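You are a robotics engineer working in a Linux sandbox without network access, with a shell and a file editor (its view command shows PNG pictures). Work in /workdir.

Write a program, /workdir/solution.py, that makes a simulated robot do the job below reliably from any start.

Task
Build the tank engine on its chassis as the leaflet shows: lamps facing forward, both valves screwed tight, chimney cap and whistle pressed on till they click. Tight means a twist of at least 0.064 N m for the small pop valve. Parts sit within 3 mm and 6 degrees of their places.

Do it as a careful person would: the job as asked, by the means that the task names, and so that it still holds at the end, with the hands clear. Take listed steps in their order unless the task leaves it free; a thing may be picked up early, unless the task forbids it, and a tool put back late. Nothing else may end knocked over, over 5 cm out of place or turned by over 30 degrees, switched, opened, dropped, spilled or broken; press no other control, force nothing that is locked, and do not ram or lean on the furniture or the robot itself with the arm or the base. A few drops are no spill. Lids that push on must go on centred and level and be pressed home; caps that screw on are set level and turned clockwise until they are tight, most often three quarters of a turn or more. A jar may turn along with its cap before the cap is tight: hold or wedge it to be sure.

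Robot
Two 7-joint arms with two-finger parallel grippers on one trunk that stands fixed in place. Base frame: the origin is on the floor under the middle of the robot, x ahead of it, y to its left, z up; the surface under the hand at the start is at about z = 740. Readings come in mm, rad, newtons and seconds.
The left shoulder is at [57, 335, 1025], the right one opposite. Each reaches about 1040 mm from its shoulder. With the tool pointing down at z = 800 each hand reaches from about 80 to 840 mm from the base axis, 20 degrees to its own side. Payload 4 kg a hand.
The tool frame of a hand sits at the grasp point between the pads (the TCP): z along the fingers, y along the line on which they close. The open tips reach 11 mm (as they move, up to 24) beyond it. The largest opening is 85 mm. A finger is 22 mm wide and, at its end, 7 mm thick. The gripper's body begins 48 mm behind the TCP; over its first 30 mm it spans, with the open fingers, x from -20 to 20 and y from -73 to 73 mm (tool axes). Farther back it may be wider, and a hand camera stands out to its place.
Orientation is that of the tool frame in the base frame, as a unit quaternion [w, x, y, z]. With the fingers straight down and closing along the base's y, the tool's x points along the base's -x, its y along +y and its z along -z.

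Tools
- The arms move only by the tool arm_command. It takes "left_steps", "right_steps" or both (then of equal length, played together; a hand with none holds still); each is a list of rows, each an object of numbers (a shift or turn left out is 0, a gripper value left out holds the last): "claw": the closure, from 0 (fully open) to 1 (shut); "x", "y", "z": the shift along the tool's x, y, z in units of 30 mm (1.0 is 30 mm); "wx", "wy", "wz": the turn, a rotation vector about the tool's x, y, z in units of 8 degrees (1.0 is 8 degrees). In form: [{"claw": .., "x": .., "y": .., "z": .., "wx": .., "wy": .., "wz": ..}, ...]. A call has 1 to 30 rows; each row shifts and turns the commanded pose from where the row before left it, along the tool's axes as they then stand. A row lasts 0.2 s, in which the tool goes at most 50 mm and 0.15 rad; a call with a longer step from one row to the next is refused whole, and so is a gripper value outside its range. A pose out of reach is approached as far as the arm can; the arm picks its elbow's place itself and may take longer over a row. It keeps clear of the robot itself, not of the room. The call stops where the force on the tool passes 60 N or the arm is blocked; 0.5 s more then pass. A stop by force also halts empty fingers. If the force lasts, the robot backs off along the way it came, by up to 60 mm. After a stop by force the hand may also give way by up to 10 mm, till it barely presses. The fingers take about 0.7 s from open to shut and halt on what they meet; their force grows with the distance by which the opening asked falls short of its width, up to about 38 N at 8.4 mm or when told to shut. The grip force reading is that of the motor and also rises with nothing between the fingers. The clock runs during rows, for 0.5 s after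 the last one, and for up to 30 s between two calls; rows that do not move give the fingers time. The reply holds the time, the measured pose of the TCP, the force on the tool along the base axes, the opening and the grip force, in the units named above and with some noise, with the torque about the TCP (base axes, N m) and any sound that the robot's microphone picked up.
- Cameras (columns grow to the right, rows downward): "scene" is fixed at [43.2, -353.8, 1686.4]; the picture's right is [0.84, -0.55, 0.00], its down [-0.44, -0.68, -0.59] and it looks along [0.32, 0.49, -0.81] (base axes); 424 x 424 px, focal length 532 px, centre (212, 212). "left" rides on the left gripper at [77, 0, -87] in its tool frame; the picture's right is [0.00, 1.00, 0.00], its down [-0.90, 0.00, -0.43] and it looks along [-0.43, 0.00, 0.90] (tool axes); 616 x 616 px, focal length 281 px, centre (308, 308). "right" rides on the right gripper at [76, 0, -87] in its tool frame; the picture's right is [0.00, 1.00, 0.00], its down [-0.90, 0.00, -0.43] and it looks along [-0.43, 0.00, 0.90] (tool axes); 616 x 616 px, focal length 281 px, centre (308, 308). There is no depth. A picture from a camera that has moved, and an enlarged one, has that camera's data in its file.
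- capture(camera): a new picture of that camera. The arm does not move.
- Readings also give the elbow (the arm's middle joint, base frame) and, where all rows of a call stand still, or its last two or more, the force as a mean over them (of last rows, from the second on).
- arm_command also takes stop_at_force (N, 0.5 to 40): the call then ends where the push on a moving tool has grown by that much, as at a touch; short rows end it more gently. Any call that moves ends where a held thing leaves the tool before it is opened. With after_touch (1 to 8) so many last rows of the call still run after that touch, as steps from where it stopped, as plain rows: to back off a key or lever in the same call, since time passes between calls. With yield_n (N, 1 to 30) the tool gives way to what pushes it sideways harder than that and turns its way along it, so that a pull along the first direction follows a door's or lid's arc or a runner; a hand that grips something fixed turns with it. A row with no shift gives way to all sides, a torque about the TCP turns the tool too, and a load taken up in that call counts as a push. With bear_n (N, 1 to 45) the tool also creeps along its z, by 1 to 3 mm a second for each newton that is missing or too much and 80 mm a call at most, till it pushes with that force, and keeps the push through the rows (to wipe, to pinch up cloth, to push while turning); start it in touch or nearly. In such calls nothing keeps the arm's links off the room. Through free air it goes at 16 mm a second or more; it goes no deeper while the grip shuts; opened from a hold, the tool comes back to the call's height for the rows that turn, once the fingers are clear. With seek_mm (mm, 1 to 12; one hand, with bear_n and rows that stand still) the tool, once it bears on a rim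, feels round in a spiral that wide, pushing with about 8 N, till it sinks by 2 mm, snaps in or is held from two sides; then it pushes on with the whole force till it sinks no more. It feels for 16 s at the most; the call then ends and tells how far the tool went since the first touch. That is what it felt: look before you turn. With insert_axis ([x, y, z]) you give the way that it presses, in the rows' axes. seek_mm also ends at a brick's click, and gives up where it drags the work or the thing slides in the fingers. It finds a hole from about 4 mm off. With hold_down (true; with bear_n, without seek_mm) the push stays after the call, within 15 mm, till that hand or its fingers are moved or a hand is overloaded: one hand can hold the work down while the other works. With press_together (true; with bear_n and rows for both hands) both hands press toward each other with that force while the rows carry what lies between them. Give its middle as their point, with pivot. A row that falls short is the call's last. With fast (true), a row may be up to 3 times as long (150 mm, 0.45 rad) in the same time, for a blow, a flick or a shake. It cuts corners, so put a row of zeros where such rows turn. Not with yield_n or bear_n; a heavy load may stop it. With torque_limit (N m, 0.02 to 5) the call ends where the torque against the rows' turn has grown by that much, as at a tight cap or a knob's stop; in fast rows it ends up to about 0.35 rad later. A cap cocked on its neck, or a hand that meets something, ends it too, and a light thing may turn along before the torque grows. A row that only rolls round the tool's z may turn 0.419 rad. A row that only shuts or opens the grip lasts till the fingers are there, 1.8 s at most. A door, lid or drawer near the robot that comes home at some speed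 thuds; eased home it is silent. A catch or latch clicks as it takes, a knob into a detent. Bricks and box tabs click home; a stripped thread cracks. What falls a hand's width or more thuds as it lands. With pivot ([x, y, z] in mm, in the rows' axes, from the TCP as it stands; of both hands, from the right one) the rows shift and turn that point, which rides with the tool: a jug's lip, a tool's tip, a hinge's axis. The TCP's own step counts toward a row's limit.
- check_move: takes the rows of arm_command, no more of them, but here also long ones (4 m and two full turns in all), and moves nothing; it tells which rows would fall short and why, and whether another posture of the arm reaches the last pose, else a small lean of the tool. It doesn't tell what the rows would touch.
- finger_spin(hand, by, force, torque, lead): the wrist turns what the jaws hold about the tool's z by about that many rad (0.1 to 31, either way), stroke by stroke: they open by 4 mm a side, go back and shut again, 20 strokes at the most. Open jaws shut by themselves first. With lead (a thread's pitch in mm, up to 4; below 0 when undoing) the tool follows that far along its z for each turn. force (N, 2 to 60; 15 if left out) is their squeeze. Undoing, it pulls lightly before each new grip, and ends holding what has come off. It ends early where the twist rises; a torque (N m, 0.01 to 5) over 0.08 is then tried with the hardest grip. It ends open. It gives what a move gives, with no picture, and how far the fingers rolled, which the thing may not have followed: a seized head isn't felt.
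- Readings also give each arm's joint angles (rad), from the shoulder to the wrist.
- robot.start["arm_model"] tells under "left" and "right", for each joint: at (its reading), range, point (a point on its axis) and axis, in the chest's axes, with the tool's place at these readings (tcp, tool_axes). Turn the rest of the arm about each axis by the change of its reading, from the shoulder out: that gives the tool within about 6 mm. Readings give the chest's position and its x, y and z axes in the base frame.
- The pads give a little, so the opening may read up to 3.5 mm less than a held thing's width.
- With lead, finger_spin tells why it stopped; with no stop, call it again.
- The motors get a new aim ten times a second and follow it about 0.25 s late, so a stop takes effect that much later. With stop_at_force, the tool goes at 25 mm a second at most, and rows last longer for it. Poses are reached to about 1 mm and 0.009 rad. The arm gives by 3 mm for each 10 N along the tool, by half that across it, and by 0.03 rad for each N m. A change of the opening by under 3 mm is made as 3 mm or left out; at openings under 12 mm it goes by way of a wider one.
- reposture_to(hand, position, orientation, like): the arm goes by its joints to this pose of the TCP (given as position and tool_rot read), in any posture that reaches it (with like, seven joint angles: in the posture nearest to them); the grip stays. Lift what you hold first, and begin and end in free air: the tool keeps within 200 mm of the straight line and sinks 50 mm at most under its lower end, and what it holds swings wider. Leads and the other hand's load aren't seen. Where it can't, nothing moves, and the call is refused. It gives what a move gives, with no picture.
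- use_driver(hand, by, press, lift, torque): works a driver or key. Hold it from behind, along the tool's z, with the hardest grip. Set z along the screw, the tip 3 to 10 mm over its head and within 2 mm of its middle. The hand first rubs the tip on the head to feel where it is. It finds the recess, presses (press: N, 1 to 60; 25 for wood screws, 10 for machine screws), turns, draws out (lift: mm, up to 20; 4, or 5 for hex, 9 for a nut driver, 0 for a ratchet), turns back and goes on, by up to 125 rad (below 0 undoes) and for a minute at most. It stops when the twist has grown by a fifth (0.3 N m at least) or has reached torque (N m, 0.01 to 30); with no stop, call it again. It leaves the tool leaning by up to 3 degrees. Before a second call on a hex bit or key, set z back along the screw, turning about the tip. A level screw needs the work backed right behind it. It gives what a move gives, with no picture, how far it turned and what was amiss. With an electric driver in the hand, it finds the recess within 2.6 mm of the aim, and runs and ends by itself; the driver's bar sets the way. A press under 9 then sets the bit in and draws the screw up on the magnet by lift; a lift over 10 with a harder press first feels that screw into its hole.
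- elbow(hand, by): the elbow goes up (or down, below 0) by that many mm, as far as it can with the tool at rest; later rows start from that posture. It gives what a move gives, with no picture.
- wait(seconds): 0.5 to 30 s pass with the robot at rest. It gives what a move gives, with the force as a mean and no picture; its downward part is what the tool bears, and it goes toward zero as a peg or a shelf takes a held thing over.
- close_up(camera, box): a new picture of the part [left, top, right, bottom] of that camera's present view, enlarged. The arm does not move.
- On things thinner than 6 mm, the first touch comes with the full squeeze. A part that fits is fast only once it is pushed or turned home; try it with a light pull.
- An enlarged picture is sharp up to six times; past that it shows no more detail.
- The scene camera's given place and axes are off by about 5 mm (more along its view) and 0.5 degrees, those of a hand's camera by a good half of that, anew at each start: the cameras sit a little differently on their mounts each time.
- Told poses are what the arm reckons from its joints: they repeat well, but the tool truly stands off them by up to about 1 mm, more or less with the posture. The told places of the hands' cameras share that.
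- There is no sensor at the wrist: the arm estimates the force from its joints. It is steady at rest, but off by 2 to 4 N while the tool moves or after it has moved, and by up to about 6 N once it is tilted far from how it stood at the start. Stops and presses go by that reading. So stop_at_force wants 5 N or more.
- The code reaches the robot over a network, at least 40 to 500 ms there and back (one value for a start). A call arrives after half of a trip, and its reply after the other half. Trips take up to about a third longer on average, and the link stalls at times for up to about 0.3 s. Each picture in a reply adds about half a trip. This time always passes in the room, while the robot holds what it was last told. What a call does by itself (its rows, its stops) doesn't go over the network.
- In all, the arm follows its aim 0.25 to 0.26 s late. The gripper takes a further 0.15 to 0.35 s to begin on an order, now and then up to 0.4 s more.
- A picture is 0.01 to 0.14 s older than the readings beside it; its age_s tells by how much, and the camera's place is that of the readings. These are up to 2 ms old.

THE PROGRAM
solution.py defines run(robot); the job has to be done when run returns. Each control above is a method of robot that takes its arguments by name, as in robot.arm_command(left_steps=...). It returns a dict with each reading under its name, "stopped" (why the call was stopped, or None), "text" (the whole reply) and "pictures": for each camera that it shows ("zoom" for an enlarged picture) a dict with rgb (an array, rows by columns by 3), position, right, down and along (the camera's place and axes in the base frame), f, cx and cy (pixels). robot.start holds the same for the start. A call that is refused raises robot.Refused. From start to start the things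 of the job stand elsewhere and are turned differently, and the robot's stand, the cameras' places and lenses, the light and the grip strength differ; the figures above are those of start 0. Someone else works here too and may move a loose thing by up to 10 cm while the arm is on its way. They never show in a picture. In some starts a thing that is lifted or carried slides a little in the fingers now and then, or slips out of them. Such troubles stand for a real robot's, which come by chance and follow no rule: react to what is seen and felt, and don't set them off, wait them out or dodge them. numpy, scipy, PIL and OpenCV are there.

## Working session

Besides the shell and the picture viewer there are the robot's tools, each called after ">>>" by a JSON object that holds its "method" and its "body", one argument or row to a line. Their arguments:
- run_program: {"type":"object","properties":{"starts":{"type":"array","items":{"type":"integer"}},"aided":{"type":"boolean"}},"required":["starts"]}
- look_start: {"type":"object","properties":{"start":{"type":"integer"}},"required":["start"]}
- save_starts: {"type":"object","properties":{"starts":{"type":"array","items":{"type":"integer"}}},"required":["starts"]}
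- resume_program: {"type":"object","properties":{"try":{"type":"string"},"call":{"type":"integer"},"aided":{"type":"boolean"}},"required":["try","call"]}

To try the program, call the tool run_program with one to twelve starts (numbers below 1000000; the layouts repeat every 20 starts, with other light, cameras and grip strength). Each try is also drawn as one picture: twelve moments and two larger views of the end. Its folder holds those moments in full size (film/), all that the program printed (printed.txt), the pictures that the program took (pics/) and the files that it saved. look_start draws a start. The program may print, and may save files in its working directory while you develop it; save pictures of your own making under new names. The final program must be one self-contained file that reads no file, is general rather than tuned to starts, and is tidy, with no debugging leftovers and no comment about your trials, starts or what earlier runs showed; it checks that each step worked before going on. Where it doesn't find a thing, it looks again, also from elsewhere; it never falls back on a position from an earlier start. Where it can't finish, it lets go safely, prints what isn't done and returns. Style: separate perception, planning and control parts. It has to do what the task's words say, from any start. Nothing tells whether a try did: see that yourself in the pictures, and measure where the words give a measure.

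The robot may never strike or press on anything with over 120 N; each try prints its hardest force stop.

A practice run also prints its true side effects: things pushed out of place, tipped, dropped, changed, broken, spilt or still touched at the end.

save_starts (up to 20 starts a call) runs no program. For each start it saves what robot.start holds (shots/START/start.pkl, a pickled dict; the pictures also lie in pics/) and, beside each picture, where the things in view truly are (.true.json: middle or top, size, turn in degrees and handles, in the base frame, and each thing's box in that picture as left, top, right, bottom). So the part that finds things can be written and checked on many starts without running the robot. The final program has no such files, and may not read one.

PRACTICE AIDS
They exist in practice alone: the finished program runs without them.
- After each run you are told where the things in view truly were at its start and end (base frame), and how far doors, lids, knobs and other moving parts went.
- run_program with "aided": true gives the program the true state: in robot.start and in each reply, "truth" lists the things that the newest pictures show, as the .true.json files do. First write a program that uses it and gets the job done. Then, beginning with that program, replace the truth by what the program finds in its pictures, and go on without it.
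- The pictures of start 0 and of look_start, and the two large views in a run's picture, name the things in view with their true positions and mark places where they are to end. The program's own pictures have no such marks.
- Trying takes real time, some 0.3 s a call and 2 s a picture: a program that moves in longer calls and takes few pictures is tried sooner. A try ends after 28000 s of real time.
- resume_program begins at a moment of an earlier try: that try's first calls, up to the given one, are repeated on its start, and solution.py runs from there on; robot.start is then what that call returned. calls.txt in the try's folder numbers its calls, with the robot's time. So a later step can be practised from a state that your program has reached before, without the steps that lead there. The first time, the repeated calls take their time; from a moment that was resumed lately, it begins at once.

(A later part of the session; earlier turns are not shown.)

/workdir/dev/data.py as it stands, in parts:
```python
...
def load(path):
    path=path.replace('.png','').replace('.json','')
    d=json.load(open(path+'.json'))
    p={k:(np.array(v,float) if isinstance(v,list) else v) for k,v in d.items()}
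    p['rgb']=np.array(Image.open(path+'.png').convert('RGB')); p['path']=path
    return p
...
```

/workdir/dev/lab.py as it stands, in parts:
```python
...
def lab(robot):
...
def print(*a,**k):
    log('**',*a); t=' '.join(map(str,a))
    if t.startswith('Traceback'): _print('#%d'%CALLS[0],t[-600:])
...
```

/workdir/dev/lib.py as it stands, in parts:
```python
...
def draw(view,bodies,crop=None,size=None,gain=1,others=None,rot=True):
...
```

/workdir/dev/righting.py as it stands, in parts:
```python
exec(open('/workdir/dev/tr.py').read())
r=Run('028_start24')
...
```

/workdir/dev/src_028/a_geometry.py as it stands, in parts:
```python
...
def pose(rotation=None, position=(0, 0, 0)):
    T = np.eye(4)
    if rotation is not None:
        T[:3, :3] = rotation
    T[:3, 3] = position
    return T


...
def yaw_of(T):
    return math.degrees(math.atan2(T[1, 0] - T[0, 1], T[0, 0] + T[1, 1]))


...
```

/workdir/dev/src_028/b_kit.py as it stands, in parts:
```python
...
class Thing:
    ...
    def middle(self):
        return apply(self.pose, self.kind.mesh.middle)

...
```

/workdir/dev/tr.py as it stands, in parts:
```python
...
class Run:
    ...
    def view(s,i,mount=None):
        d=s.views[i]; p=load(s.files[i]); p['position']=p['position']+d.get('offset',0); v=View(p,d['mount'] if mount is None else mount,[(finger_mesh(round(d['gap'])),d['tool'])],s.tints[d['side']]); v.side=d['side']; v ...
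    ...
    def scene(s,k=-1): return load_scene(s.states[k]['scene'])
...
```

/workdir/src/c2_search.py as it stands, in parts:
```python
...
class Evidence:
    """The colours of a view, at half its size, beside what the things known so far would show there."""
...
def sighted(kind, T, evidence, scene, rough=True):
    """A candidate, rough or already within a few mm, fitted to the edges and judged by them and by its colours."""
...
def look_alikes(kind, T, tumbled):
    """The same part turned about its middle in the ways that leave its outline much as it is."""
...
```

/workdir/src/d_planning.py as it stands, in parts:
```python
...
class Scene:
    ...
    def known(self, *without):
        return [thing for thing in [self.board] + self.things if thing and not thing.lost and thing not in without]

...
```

View /workdir/view/a.png

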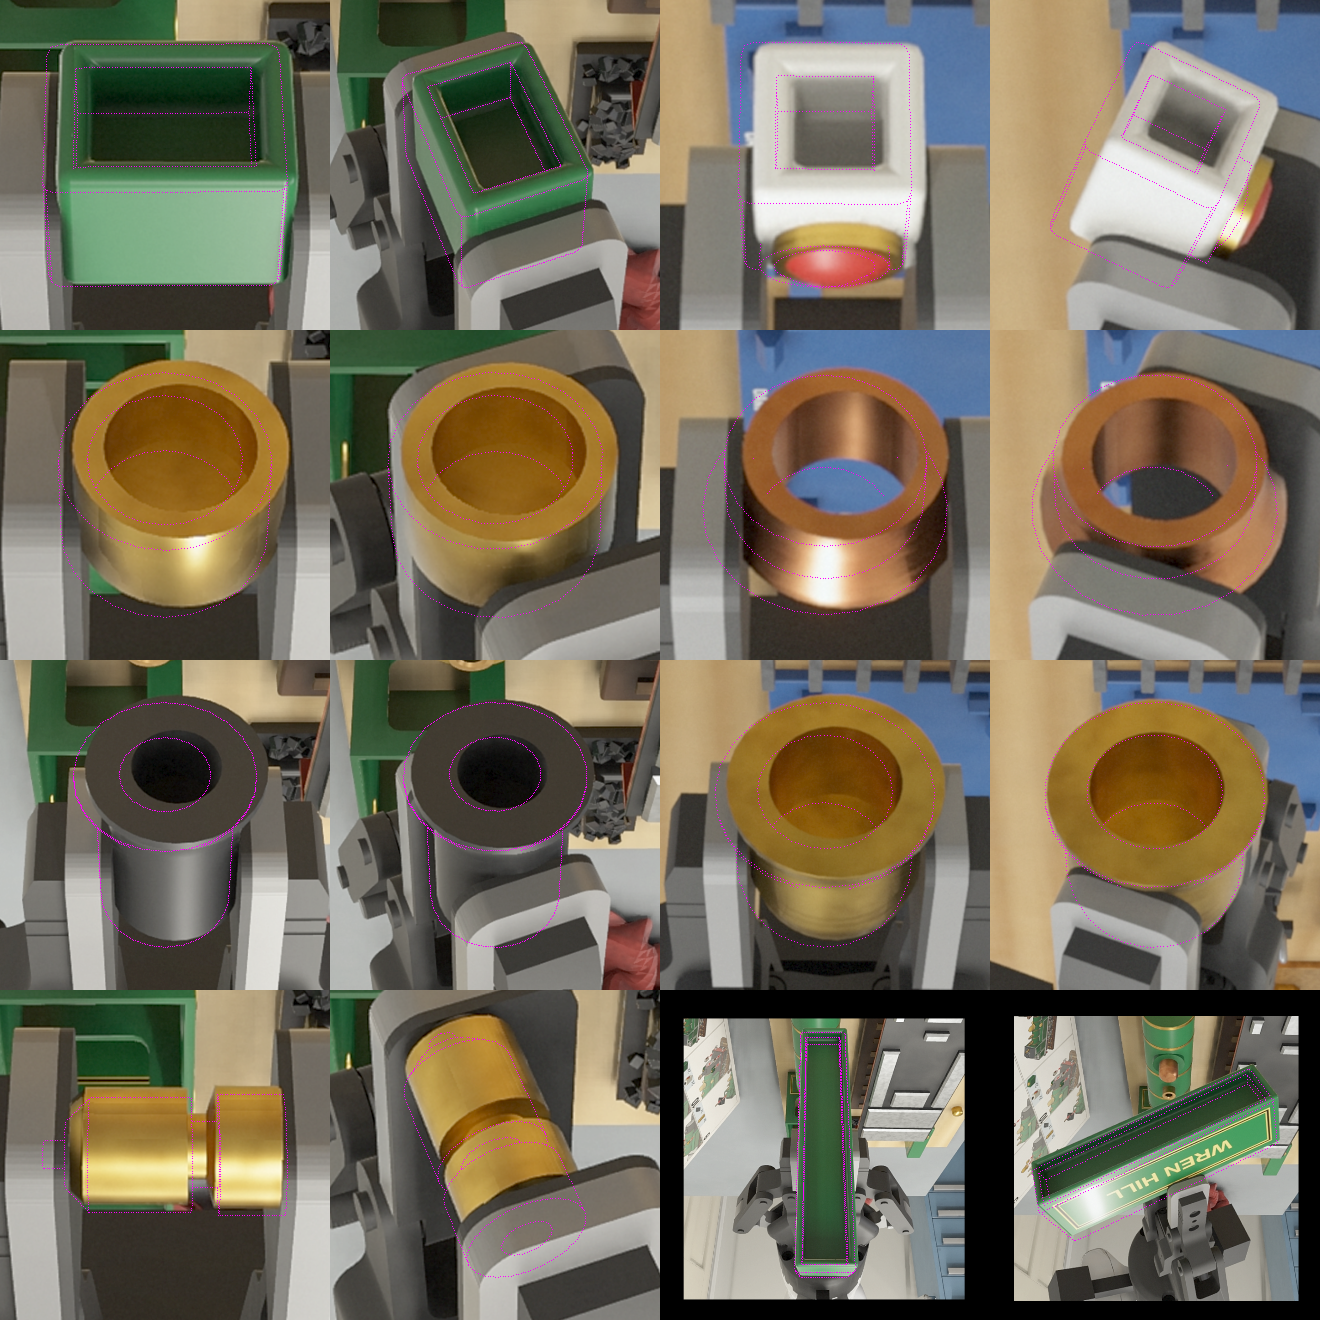

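View /workdir/view/b.png

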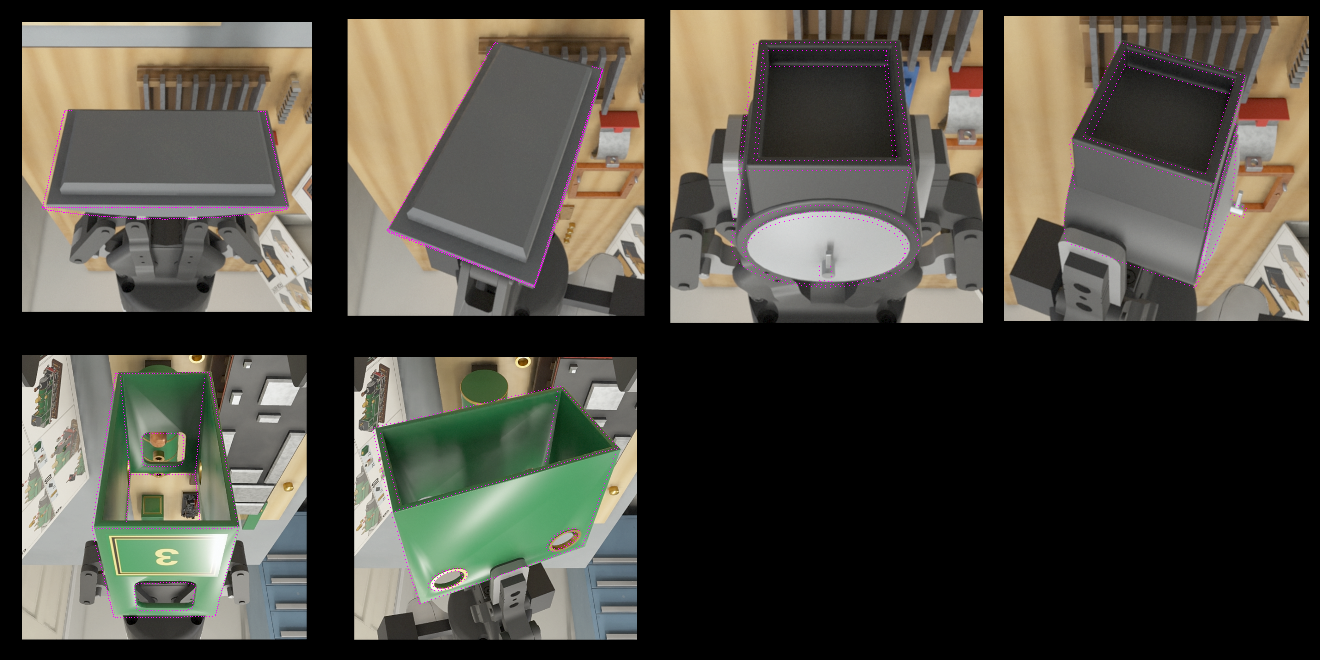

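```bash
cd /workdir && cat > dev/labpics.py <<'EOF'
exec(open('/workdir/dev/tr.py').read())
ims=[]
for name in sys.argv[1:]:
    r=Run(name); L=pickle.load(open(r.dir+'/lab.pkl','rb'))
    for n,d in enumerate(L['drops']):
        sc=r.scene(d['state']); th=sc.things[d['index']]; vs=d['hover'] or d['views']
        if not vs: print(name,n,d['kind'],'lost'); continue
        im=draw(r.view(vs[0]),[th.body],crop=1.5,size=220,gain=1.4); cv2.putText(im,'%s.%d'%(name[-3:],n),(3,13),0,.45,(0,0,255),1); ims.append(im)
        print(name[-3:],n,d['kind'],th.middle.round(),'up',th.pose[2,:3].round(1))
while len(ims)%6: ims.append(ims[0]*0)
cv2.imwrite('view/a.png',np.vstack([np.hstack(ims[i:i+6]) for i in range(0,len(ims),6)])[...,::-1])
EOF
python dev/labpics.py 030_start205 030_start207 030_start208
```

```text
205 0 cab [ 471. -283.  791.] up [-0.1  0.1  1. ]
205 1 chimney cap [ 517. -148.  761.] up [-1.   0.1 -0. ]
205 2 lamp [ 390. -185.  757.] up [-1. -0. -0.]
205 3 filler lid [682. 313. 758.] up [-0.9 -0.4  0.1]
205 4 sandbox [503. -97. 761.] up [-1. -0.  0.]
205 5 whistle [ 492. -202.  755.] up [-1. -0.  0.]
205 6 dome cover [ 475. -108.  766.] up [-1. -0. -0.]
205 7 smokebox [ 589. -194.  778.] up [ 1. -0.  0.]
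205 8 chimney [698. -86. 762.] up [-1.  0.  0.]
205 9 lamp [585. -79. 754.] up [-1.   0.   0.3]
205 10 sandbox [ 418. -111.  762.] up [-0.  0.  1.]
207 0 smokebox [306. -91. 873.] up [0.6 0.5 0.7]
207 1 chimney cap [ 452. -114.  760.] up [-1.  0.  0.]
207 2 filler lid [535. -86. 759.] up [-0.6 -0.8  0.1]
207 3 dome cover [ 496. -187.  762.] up [-0.8 -0.6 -0. ]
208 0 whistle [ 419. -288.  748.] up [-1.   0.2  0. ]
208 1 sandbox [ 442. -224.  759.] up [ 0.  -1.  -0.1]
208 2 chimney [ 426. -193.  761.] up [-1.  -0.1  0. ]
208 3 smokebox [ 536. -108.  792.] up [0. 0. 1.]
208 4 filler lid [ 367. -150.  759.] up [-0.1  1.   0. ]
208 5 dome cover [403. -95. 764.] up [-0.8 -0.6  0. ]
208 6 chimney cap [ 520. -171.  761.] up [-1. -0. -0.]
208 7 lamp [ 571. -172.  757.] up [0. 1. 0.]
208 8 lamp [378.  10. 762.] up [0. 0. 1.]
208 9 filler lid [392. 498. 755.] up [ 0. -0.  1.]
```

View /workdir/view/a.png

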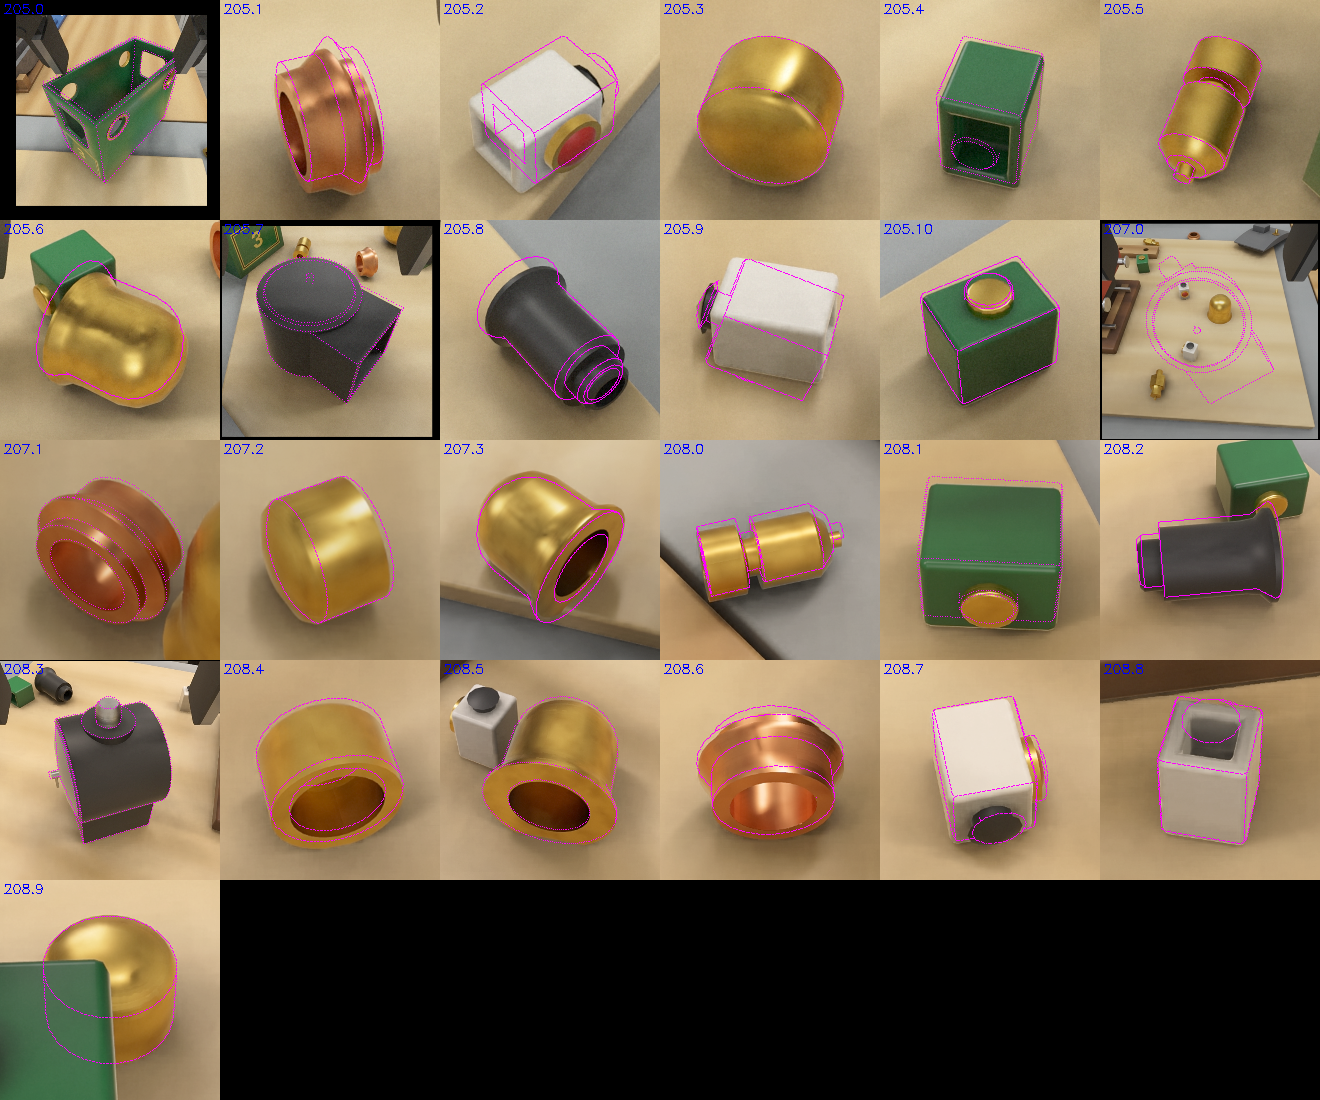

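```bash
cd /workdir && cat > dev/rivals.py <<'EOF'
exec(open('/workdir/dev/tr.py').read())
def nm(T):
    u=T[2,:3]; i=abs(u).argmax(); return ('+' if u[i]>0 else '-')+'xyz'[i]+'%.0f'%np.degrees(np.arccos(min(1,abs(u[i]))))
for a in sys.argv[1:]:
    name,n=a.split('.'); r=Run('030_start'+name); d=pickle.load(open(r.dir+'/lab.pkl','rb'))['drops'][int(n)]
    sc=r.scene(d['state']); th=sc.things[d['index']]; print('==',a,d['kind'],nm(th.pose))
    for tag,vs in (('far',r.finds[d['find']]['views']),('near',d['views']),('hover',d['hover'])):
        ev=[Evidence(r.view(i),sc.known(th)) for i in vs]; t0=time.time()
        ss=sorted([sighted(th.kind,T,ev,sc) for T in [th.pose]+look_alikes(th.kind,th.pose,True)],key=lambda s:-s.merit)
        print('  ',tag,' | '.join('%s y%.0f s%.2f g%.2f'%(nm(s.thing.pose),yaw_of(s.thing.pose),s.support,s.gain) for s in ss[:5]),'%.1fs'%(time.time()-t0))
EOF
python dev/rivals.py 205.2 205.4 205.7 208.8 205.9 208.1 208.7 205.10; grep -n "read smokebox" runs/030_start207/trace.txt | tail -8
```

```text
== 205.2 lamp -x0
   far -x12 y-108 s0.41 g0.68 | -x0 y76 s0.39 g0.55 | +y5 y159 s0.35 g0.47 | +y12 y-15 s0.37 g0.42 | -y12 y166 s0.35 g0.46 1.0s
   near -x0 y-105 s0.44 g0.71 | -y4 y162 s0.40 g0.52 | -x0 y76 s0.36 g0.50 | +y4 y167 s0.35 g0.44 | +y0 y-14 s0.35 g0.42 1.4s
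   hover -y0 y165 s0.67 g0.70 | -x0 y-103 s0.58 g0.64 | +y0 y-15 s0.60 g0.50 | +y9 y172 s0.46 g0.63 | +z11 y-97 s0.43 g0.45 0.7s
== 205.4 sandbox -x0
   far -x0 y35 s0.36 g0.60 | -x0 y-57 s0.29 g0.59 | -x0 y116 s0.24 g0.65 | +y0 y-57 s0.28 g0.43 | -x0 y-149 s0.19 g0.53 0.6s
   near -x0 y123 s0.55 g0.78 | -x0 y-55 s0.47 g0.69 | -x0 y34 s0.46 g0.69 | -x0 y-146 s0.42 g0.58 | -z0 y54 s0.31 g0.54 0.7s
   hover -x0 y-56 s0.78 g0.60 | -x0 y124 s0.71 g0.74 | -x0 y-147 s0.63 g0.70 | +y0 y-54 s0.50 g0.74 | +z0 y-53 s0.49 g0.60 0.3s
== 205.7 smokebox +x0
   far +x0 y51 s0.21 g0.67 | -x0 y-130 s0.22 g0.60 | +y0 y-39 s0.21 g0.59 | -y0 y142 s0.18 g0.55 | -y0 y-41 s0.13 g0.51 1.0s
   near +x0 y51 s0.26 g0.63 | +y0 y-39 s0.29 g0.51 | -x0 y-130 s0.25 g0.55 | -y0 y142 s0.24 g0.49 | +y0 y143 s0.14 g0.35 1.0s
   hover +x0 y50 s0.55 g0.80 | -y0 y142 s0.46 g0.57 | -x0 y-129 s0.44 g0.51 | +y0 y-39 s0.35 g0.43 | +y0 y137 s0.25 g0.56 0.4s
== 208.8 lamp +z0
   far +z0 y-21 s0.52 g0.55 | -z0 y173 s0.56 g0.40 | +z0 y69 s0.48 g0.45 | -z0 y92 s0.51 g0.32 | +z0 y159 s0.47 g0.39 0.7s
   near -z0 y-117 s0.61 g0.47 | +z0 y-21 s0.58 g0.49 | -x0 y-21 s0.49 g0.48 | +z0 y69 s0.56 g0.30 | +z0 y159 s0.55 g0.28 1.1s
   hover +z0 y-20 s0.71 g0.68 | -z0 y2 s0.62 g0.57 | +z0 y70 s0.61 g0.55 | +z0 y160 s0.52 g0.49 | +z0 y-110 s0.55 g0.42 0.5s
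== 205.9 lamp -x16
   far -x13 y-18 s0.47 g0.78 | -x24 y159 s0.45 g0.80 | +y13 y72 s0.43 g0.58 | +y20 y-114 s0.40 g0.56 | -y15 y69 s0.43 g0.43 0.7s
   near -x3 y-15 s0.40 g0.69 | +y2 y74 s0.39 g0.48 | -x12 y161 s0.28 g0.63 | -z5 y-18 s0.25 g0.48 | +y13 y-111 s0.27 g0.38 0.8s
   hover -x3 y-19 s0.59 g0.55 | -y2 y-108 s0.57 g0.35 | -x13 y172 s0.42 g0.47 | +y13 y-100 s0.40 g0.42 | +x3 y161 s0.47 g0.22 0.3s
== 208.1 sandbox -y4
   far -y4 y70 s0.44 g0.87 | +y0 y71 s0.49 g0.75 | +z0 y71 s0.39 g0.62 | -z0 y113 s0.25 g0.82 | -y17 y-19 s0.28 g0.52 0.6s
   near -y2 y73 s0.55 g0.89 | +y0 y71 s0.53 g0.74 | +z0 y71 s0.42 g0.62 | -z0 y-148 s0.27 g0.77 | -y7 y166 s0.29 g0.61 0.8s
   hover -y1 y71 s0.79 g0.91 | +y0 y71 s0.54 g0.87 | +z0 y71 s0.64 g0.58 | -z0 y-41 s0.38 g0.71 | -y8 y-16 s0.32 g0.53 0.3s
== 208.7 lamp +y0
   far -x0 y27 s0.54 g0.74 | +y0 y117 s0.57 g0.66 | -x0 y-153 s0.39 g0.68 | -y0 y116 s0.45 g0.53 | -y0 y-63 s0.51 g0.38 0.5s
   near +y0 y117 s0.62 g0.71 | -x0 y27 s0.50 g0.75 | -y0 y-63 s0.54 g0.38 | -y0 y117 s0.47 g0.49 | -x0 y-154 s0.31 g0.63 0.9s
   hover +y0 y117 s0.76 g0.68 | -x0 y26 s0.65 g0.68 | -x0 y-154 s0.53 g0.62 | -y0 y117 s0.56 g0.47 | -y0 y-63 s0.56 g0.40 0.4s
== 205.10 sandbox +z3
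   far +z0 y-102 s0.39 g0.59 | -x0 y-103 s0.32 g0.51 | -y11 y-104 s0.32 g0.50 | -x0 y-12 s0.31 g0.48 | +y0 y-102 s0.31 g0.46 0.5s
   near +z0 y-102 s0.47 g0.67 | -z0 y139 s0.29 g0.62 | -y3 y-105 s0.33 g0.47 | +x14 y-104 s0.31 g0.47 | -x0 y-15 s0.31 g0.45 0.5s
   hover +z0 y-103 s0.77 g0.88 | +y0 y-102 s0.58 g0.76 | -y6 y-103 s0.61 g0.62 | -z0 y51 s0.39 g0.71 | +x12 y-107 s0.35 g0.66 0.2s
497:  read smokebox [172.9 -378.9 826.1] yaw -49 tilt 170 s0.10 g0.62 m0.41 FLIP from m0.38
502:  read smokebox [202.7 -102.3 951.7] yaw 54 tilt 97 s0.16 g0.62 m0.48 
503:  read smokebox [189.9 -137.1 956.3] yaw 172 tilt 123 s0.09 g0.86 m0.52 FLIP from m0.44
504:  read smokebox [187.9 -32.9 894.7] yaw 123 tilt 84 s0.10 g0.68 m0.44 
505:  read smokebox [92.5 -79.3 901.0] yaw 37 tilt 92 s0.05 g0.79 m0.45 FLIP from m0.39
506:  read smokebox [157.4 -87.3 839.1] yaw -111 tilt 88 s0.04 g0.74 m0.41 FLIP from m0.39
507:  read smokebox [191.6 -105.0 896.5] yaw 11 tilt 24 s0.21 g0.73 m0.57 
508:  read smokebox [189.4 -58.7 944.5] yaw -92 tilt 95 s0.35 g0.88 m0.79 FLIP from m0.53
```

```bash
cd /workdir && wc -l src/*.py && ls runs | tail -20
```

```text
   203 src/a_geometry.py
   214 src/b_kit.py
   177 src/c1_edges.py
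   371 src/c2_search.py
   585 src/d_planning.py
   353 src/e_control.py
   461 src/f_job.py
  2364 total
027_start36
027_start37
027_start38
027_start39
028_start21
028_start22
028_start23
028_start24
028_start50
028_start54
028_start55
028_start56
029_start100
029_start101
029_start102
029_start103
030_start0
030_start205
030_start207
030_start208
```

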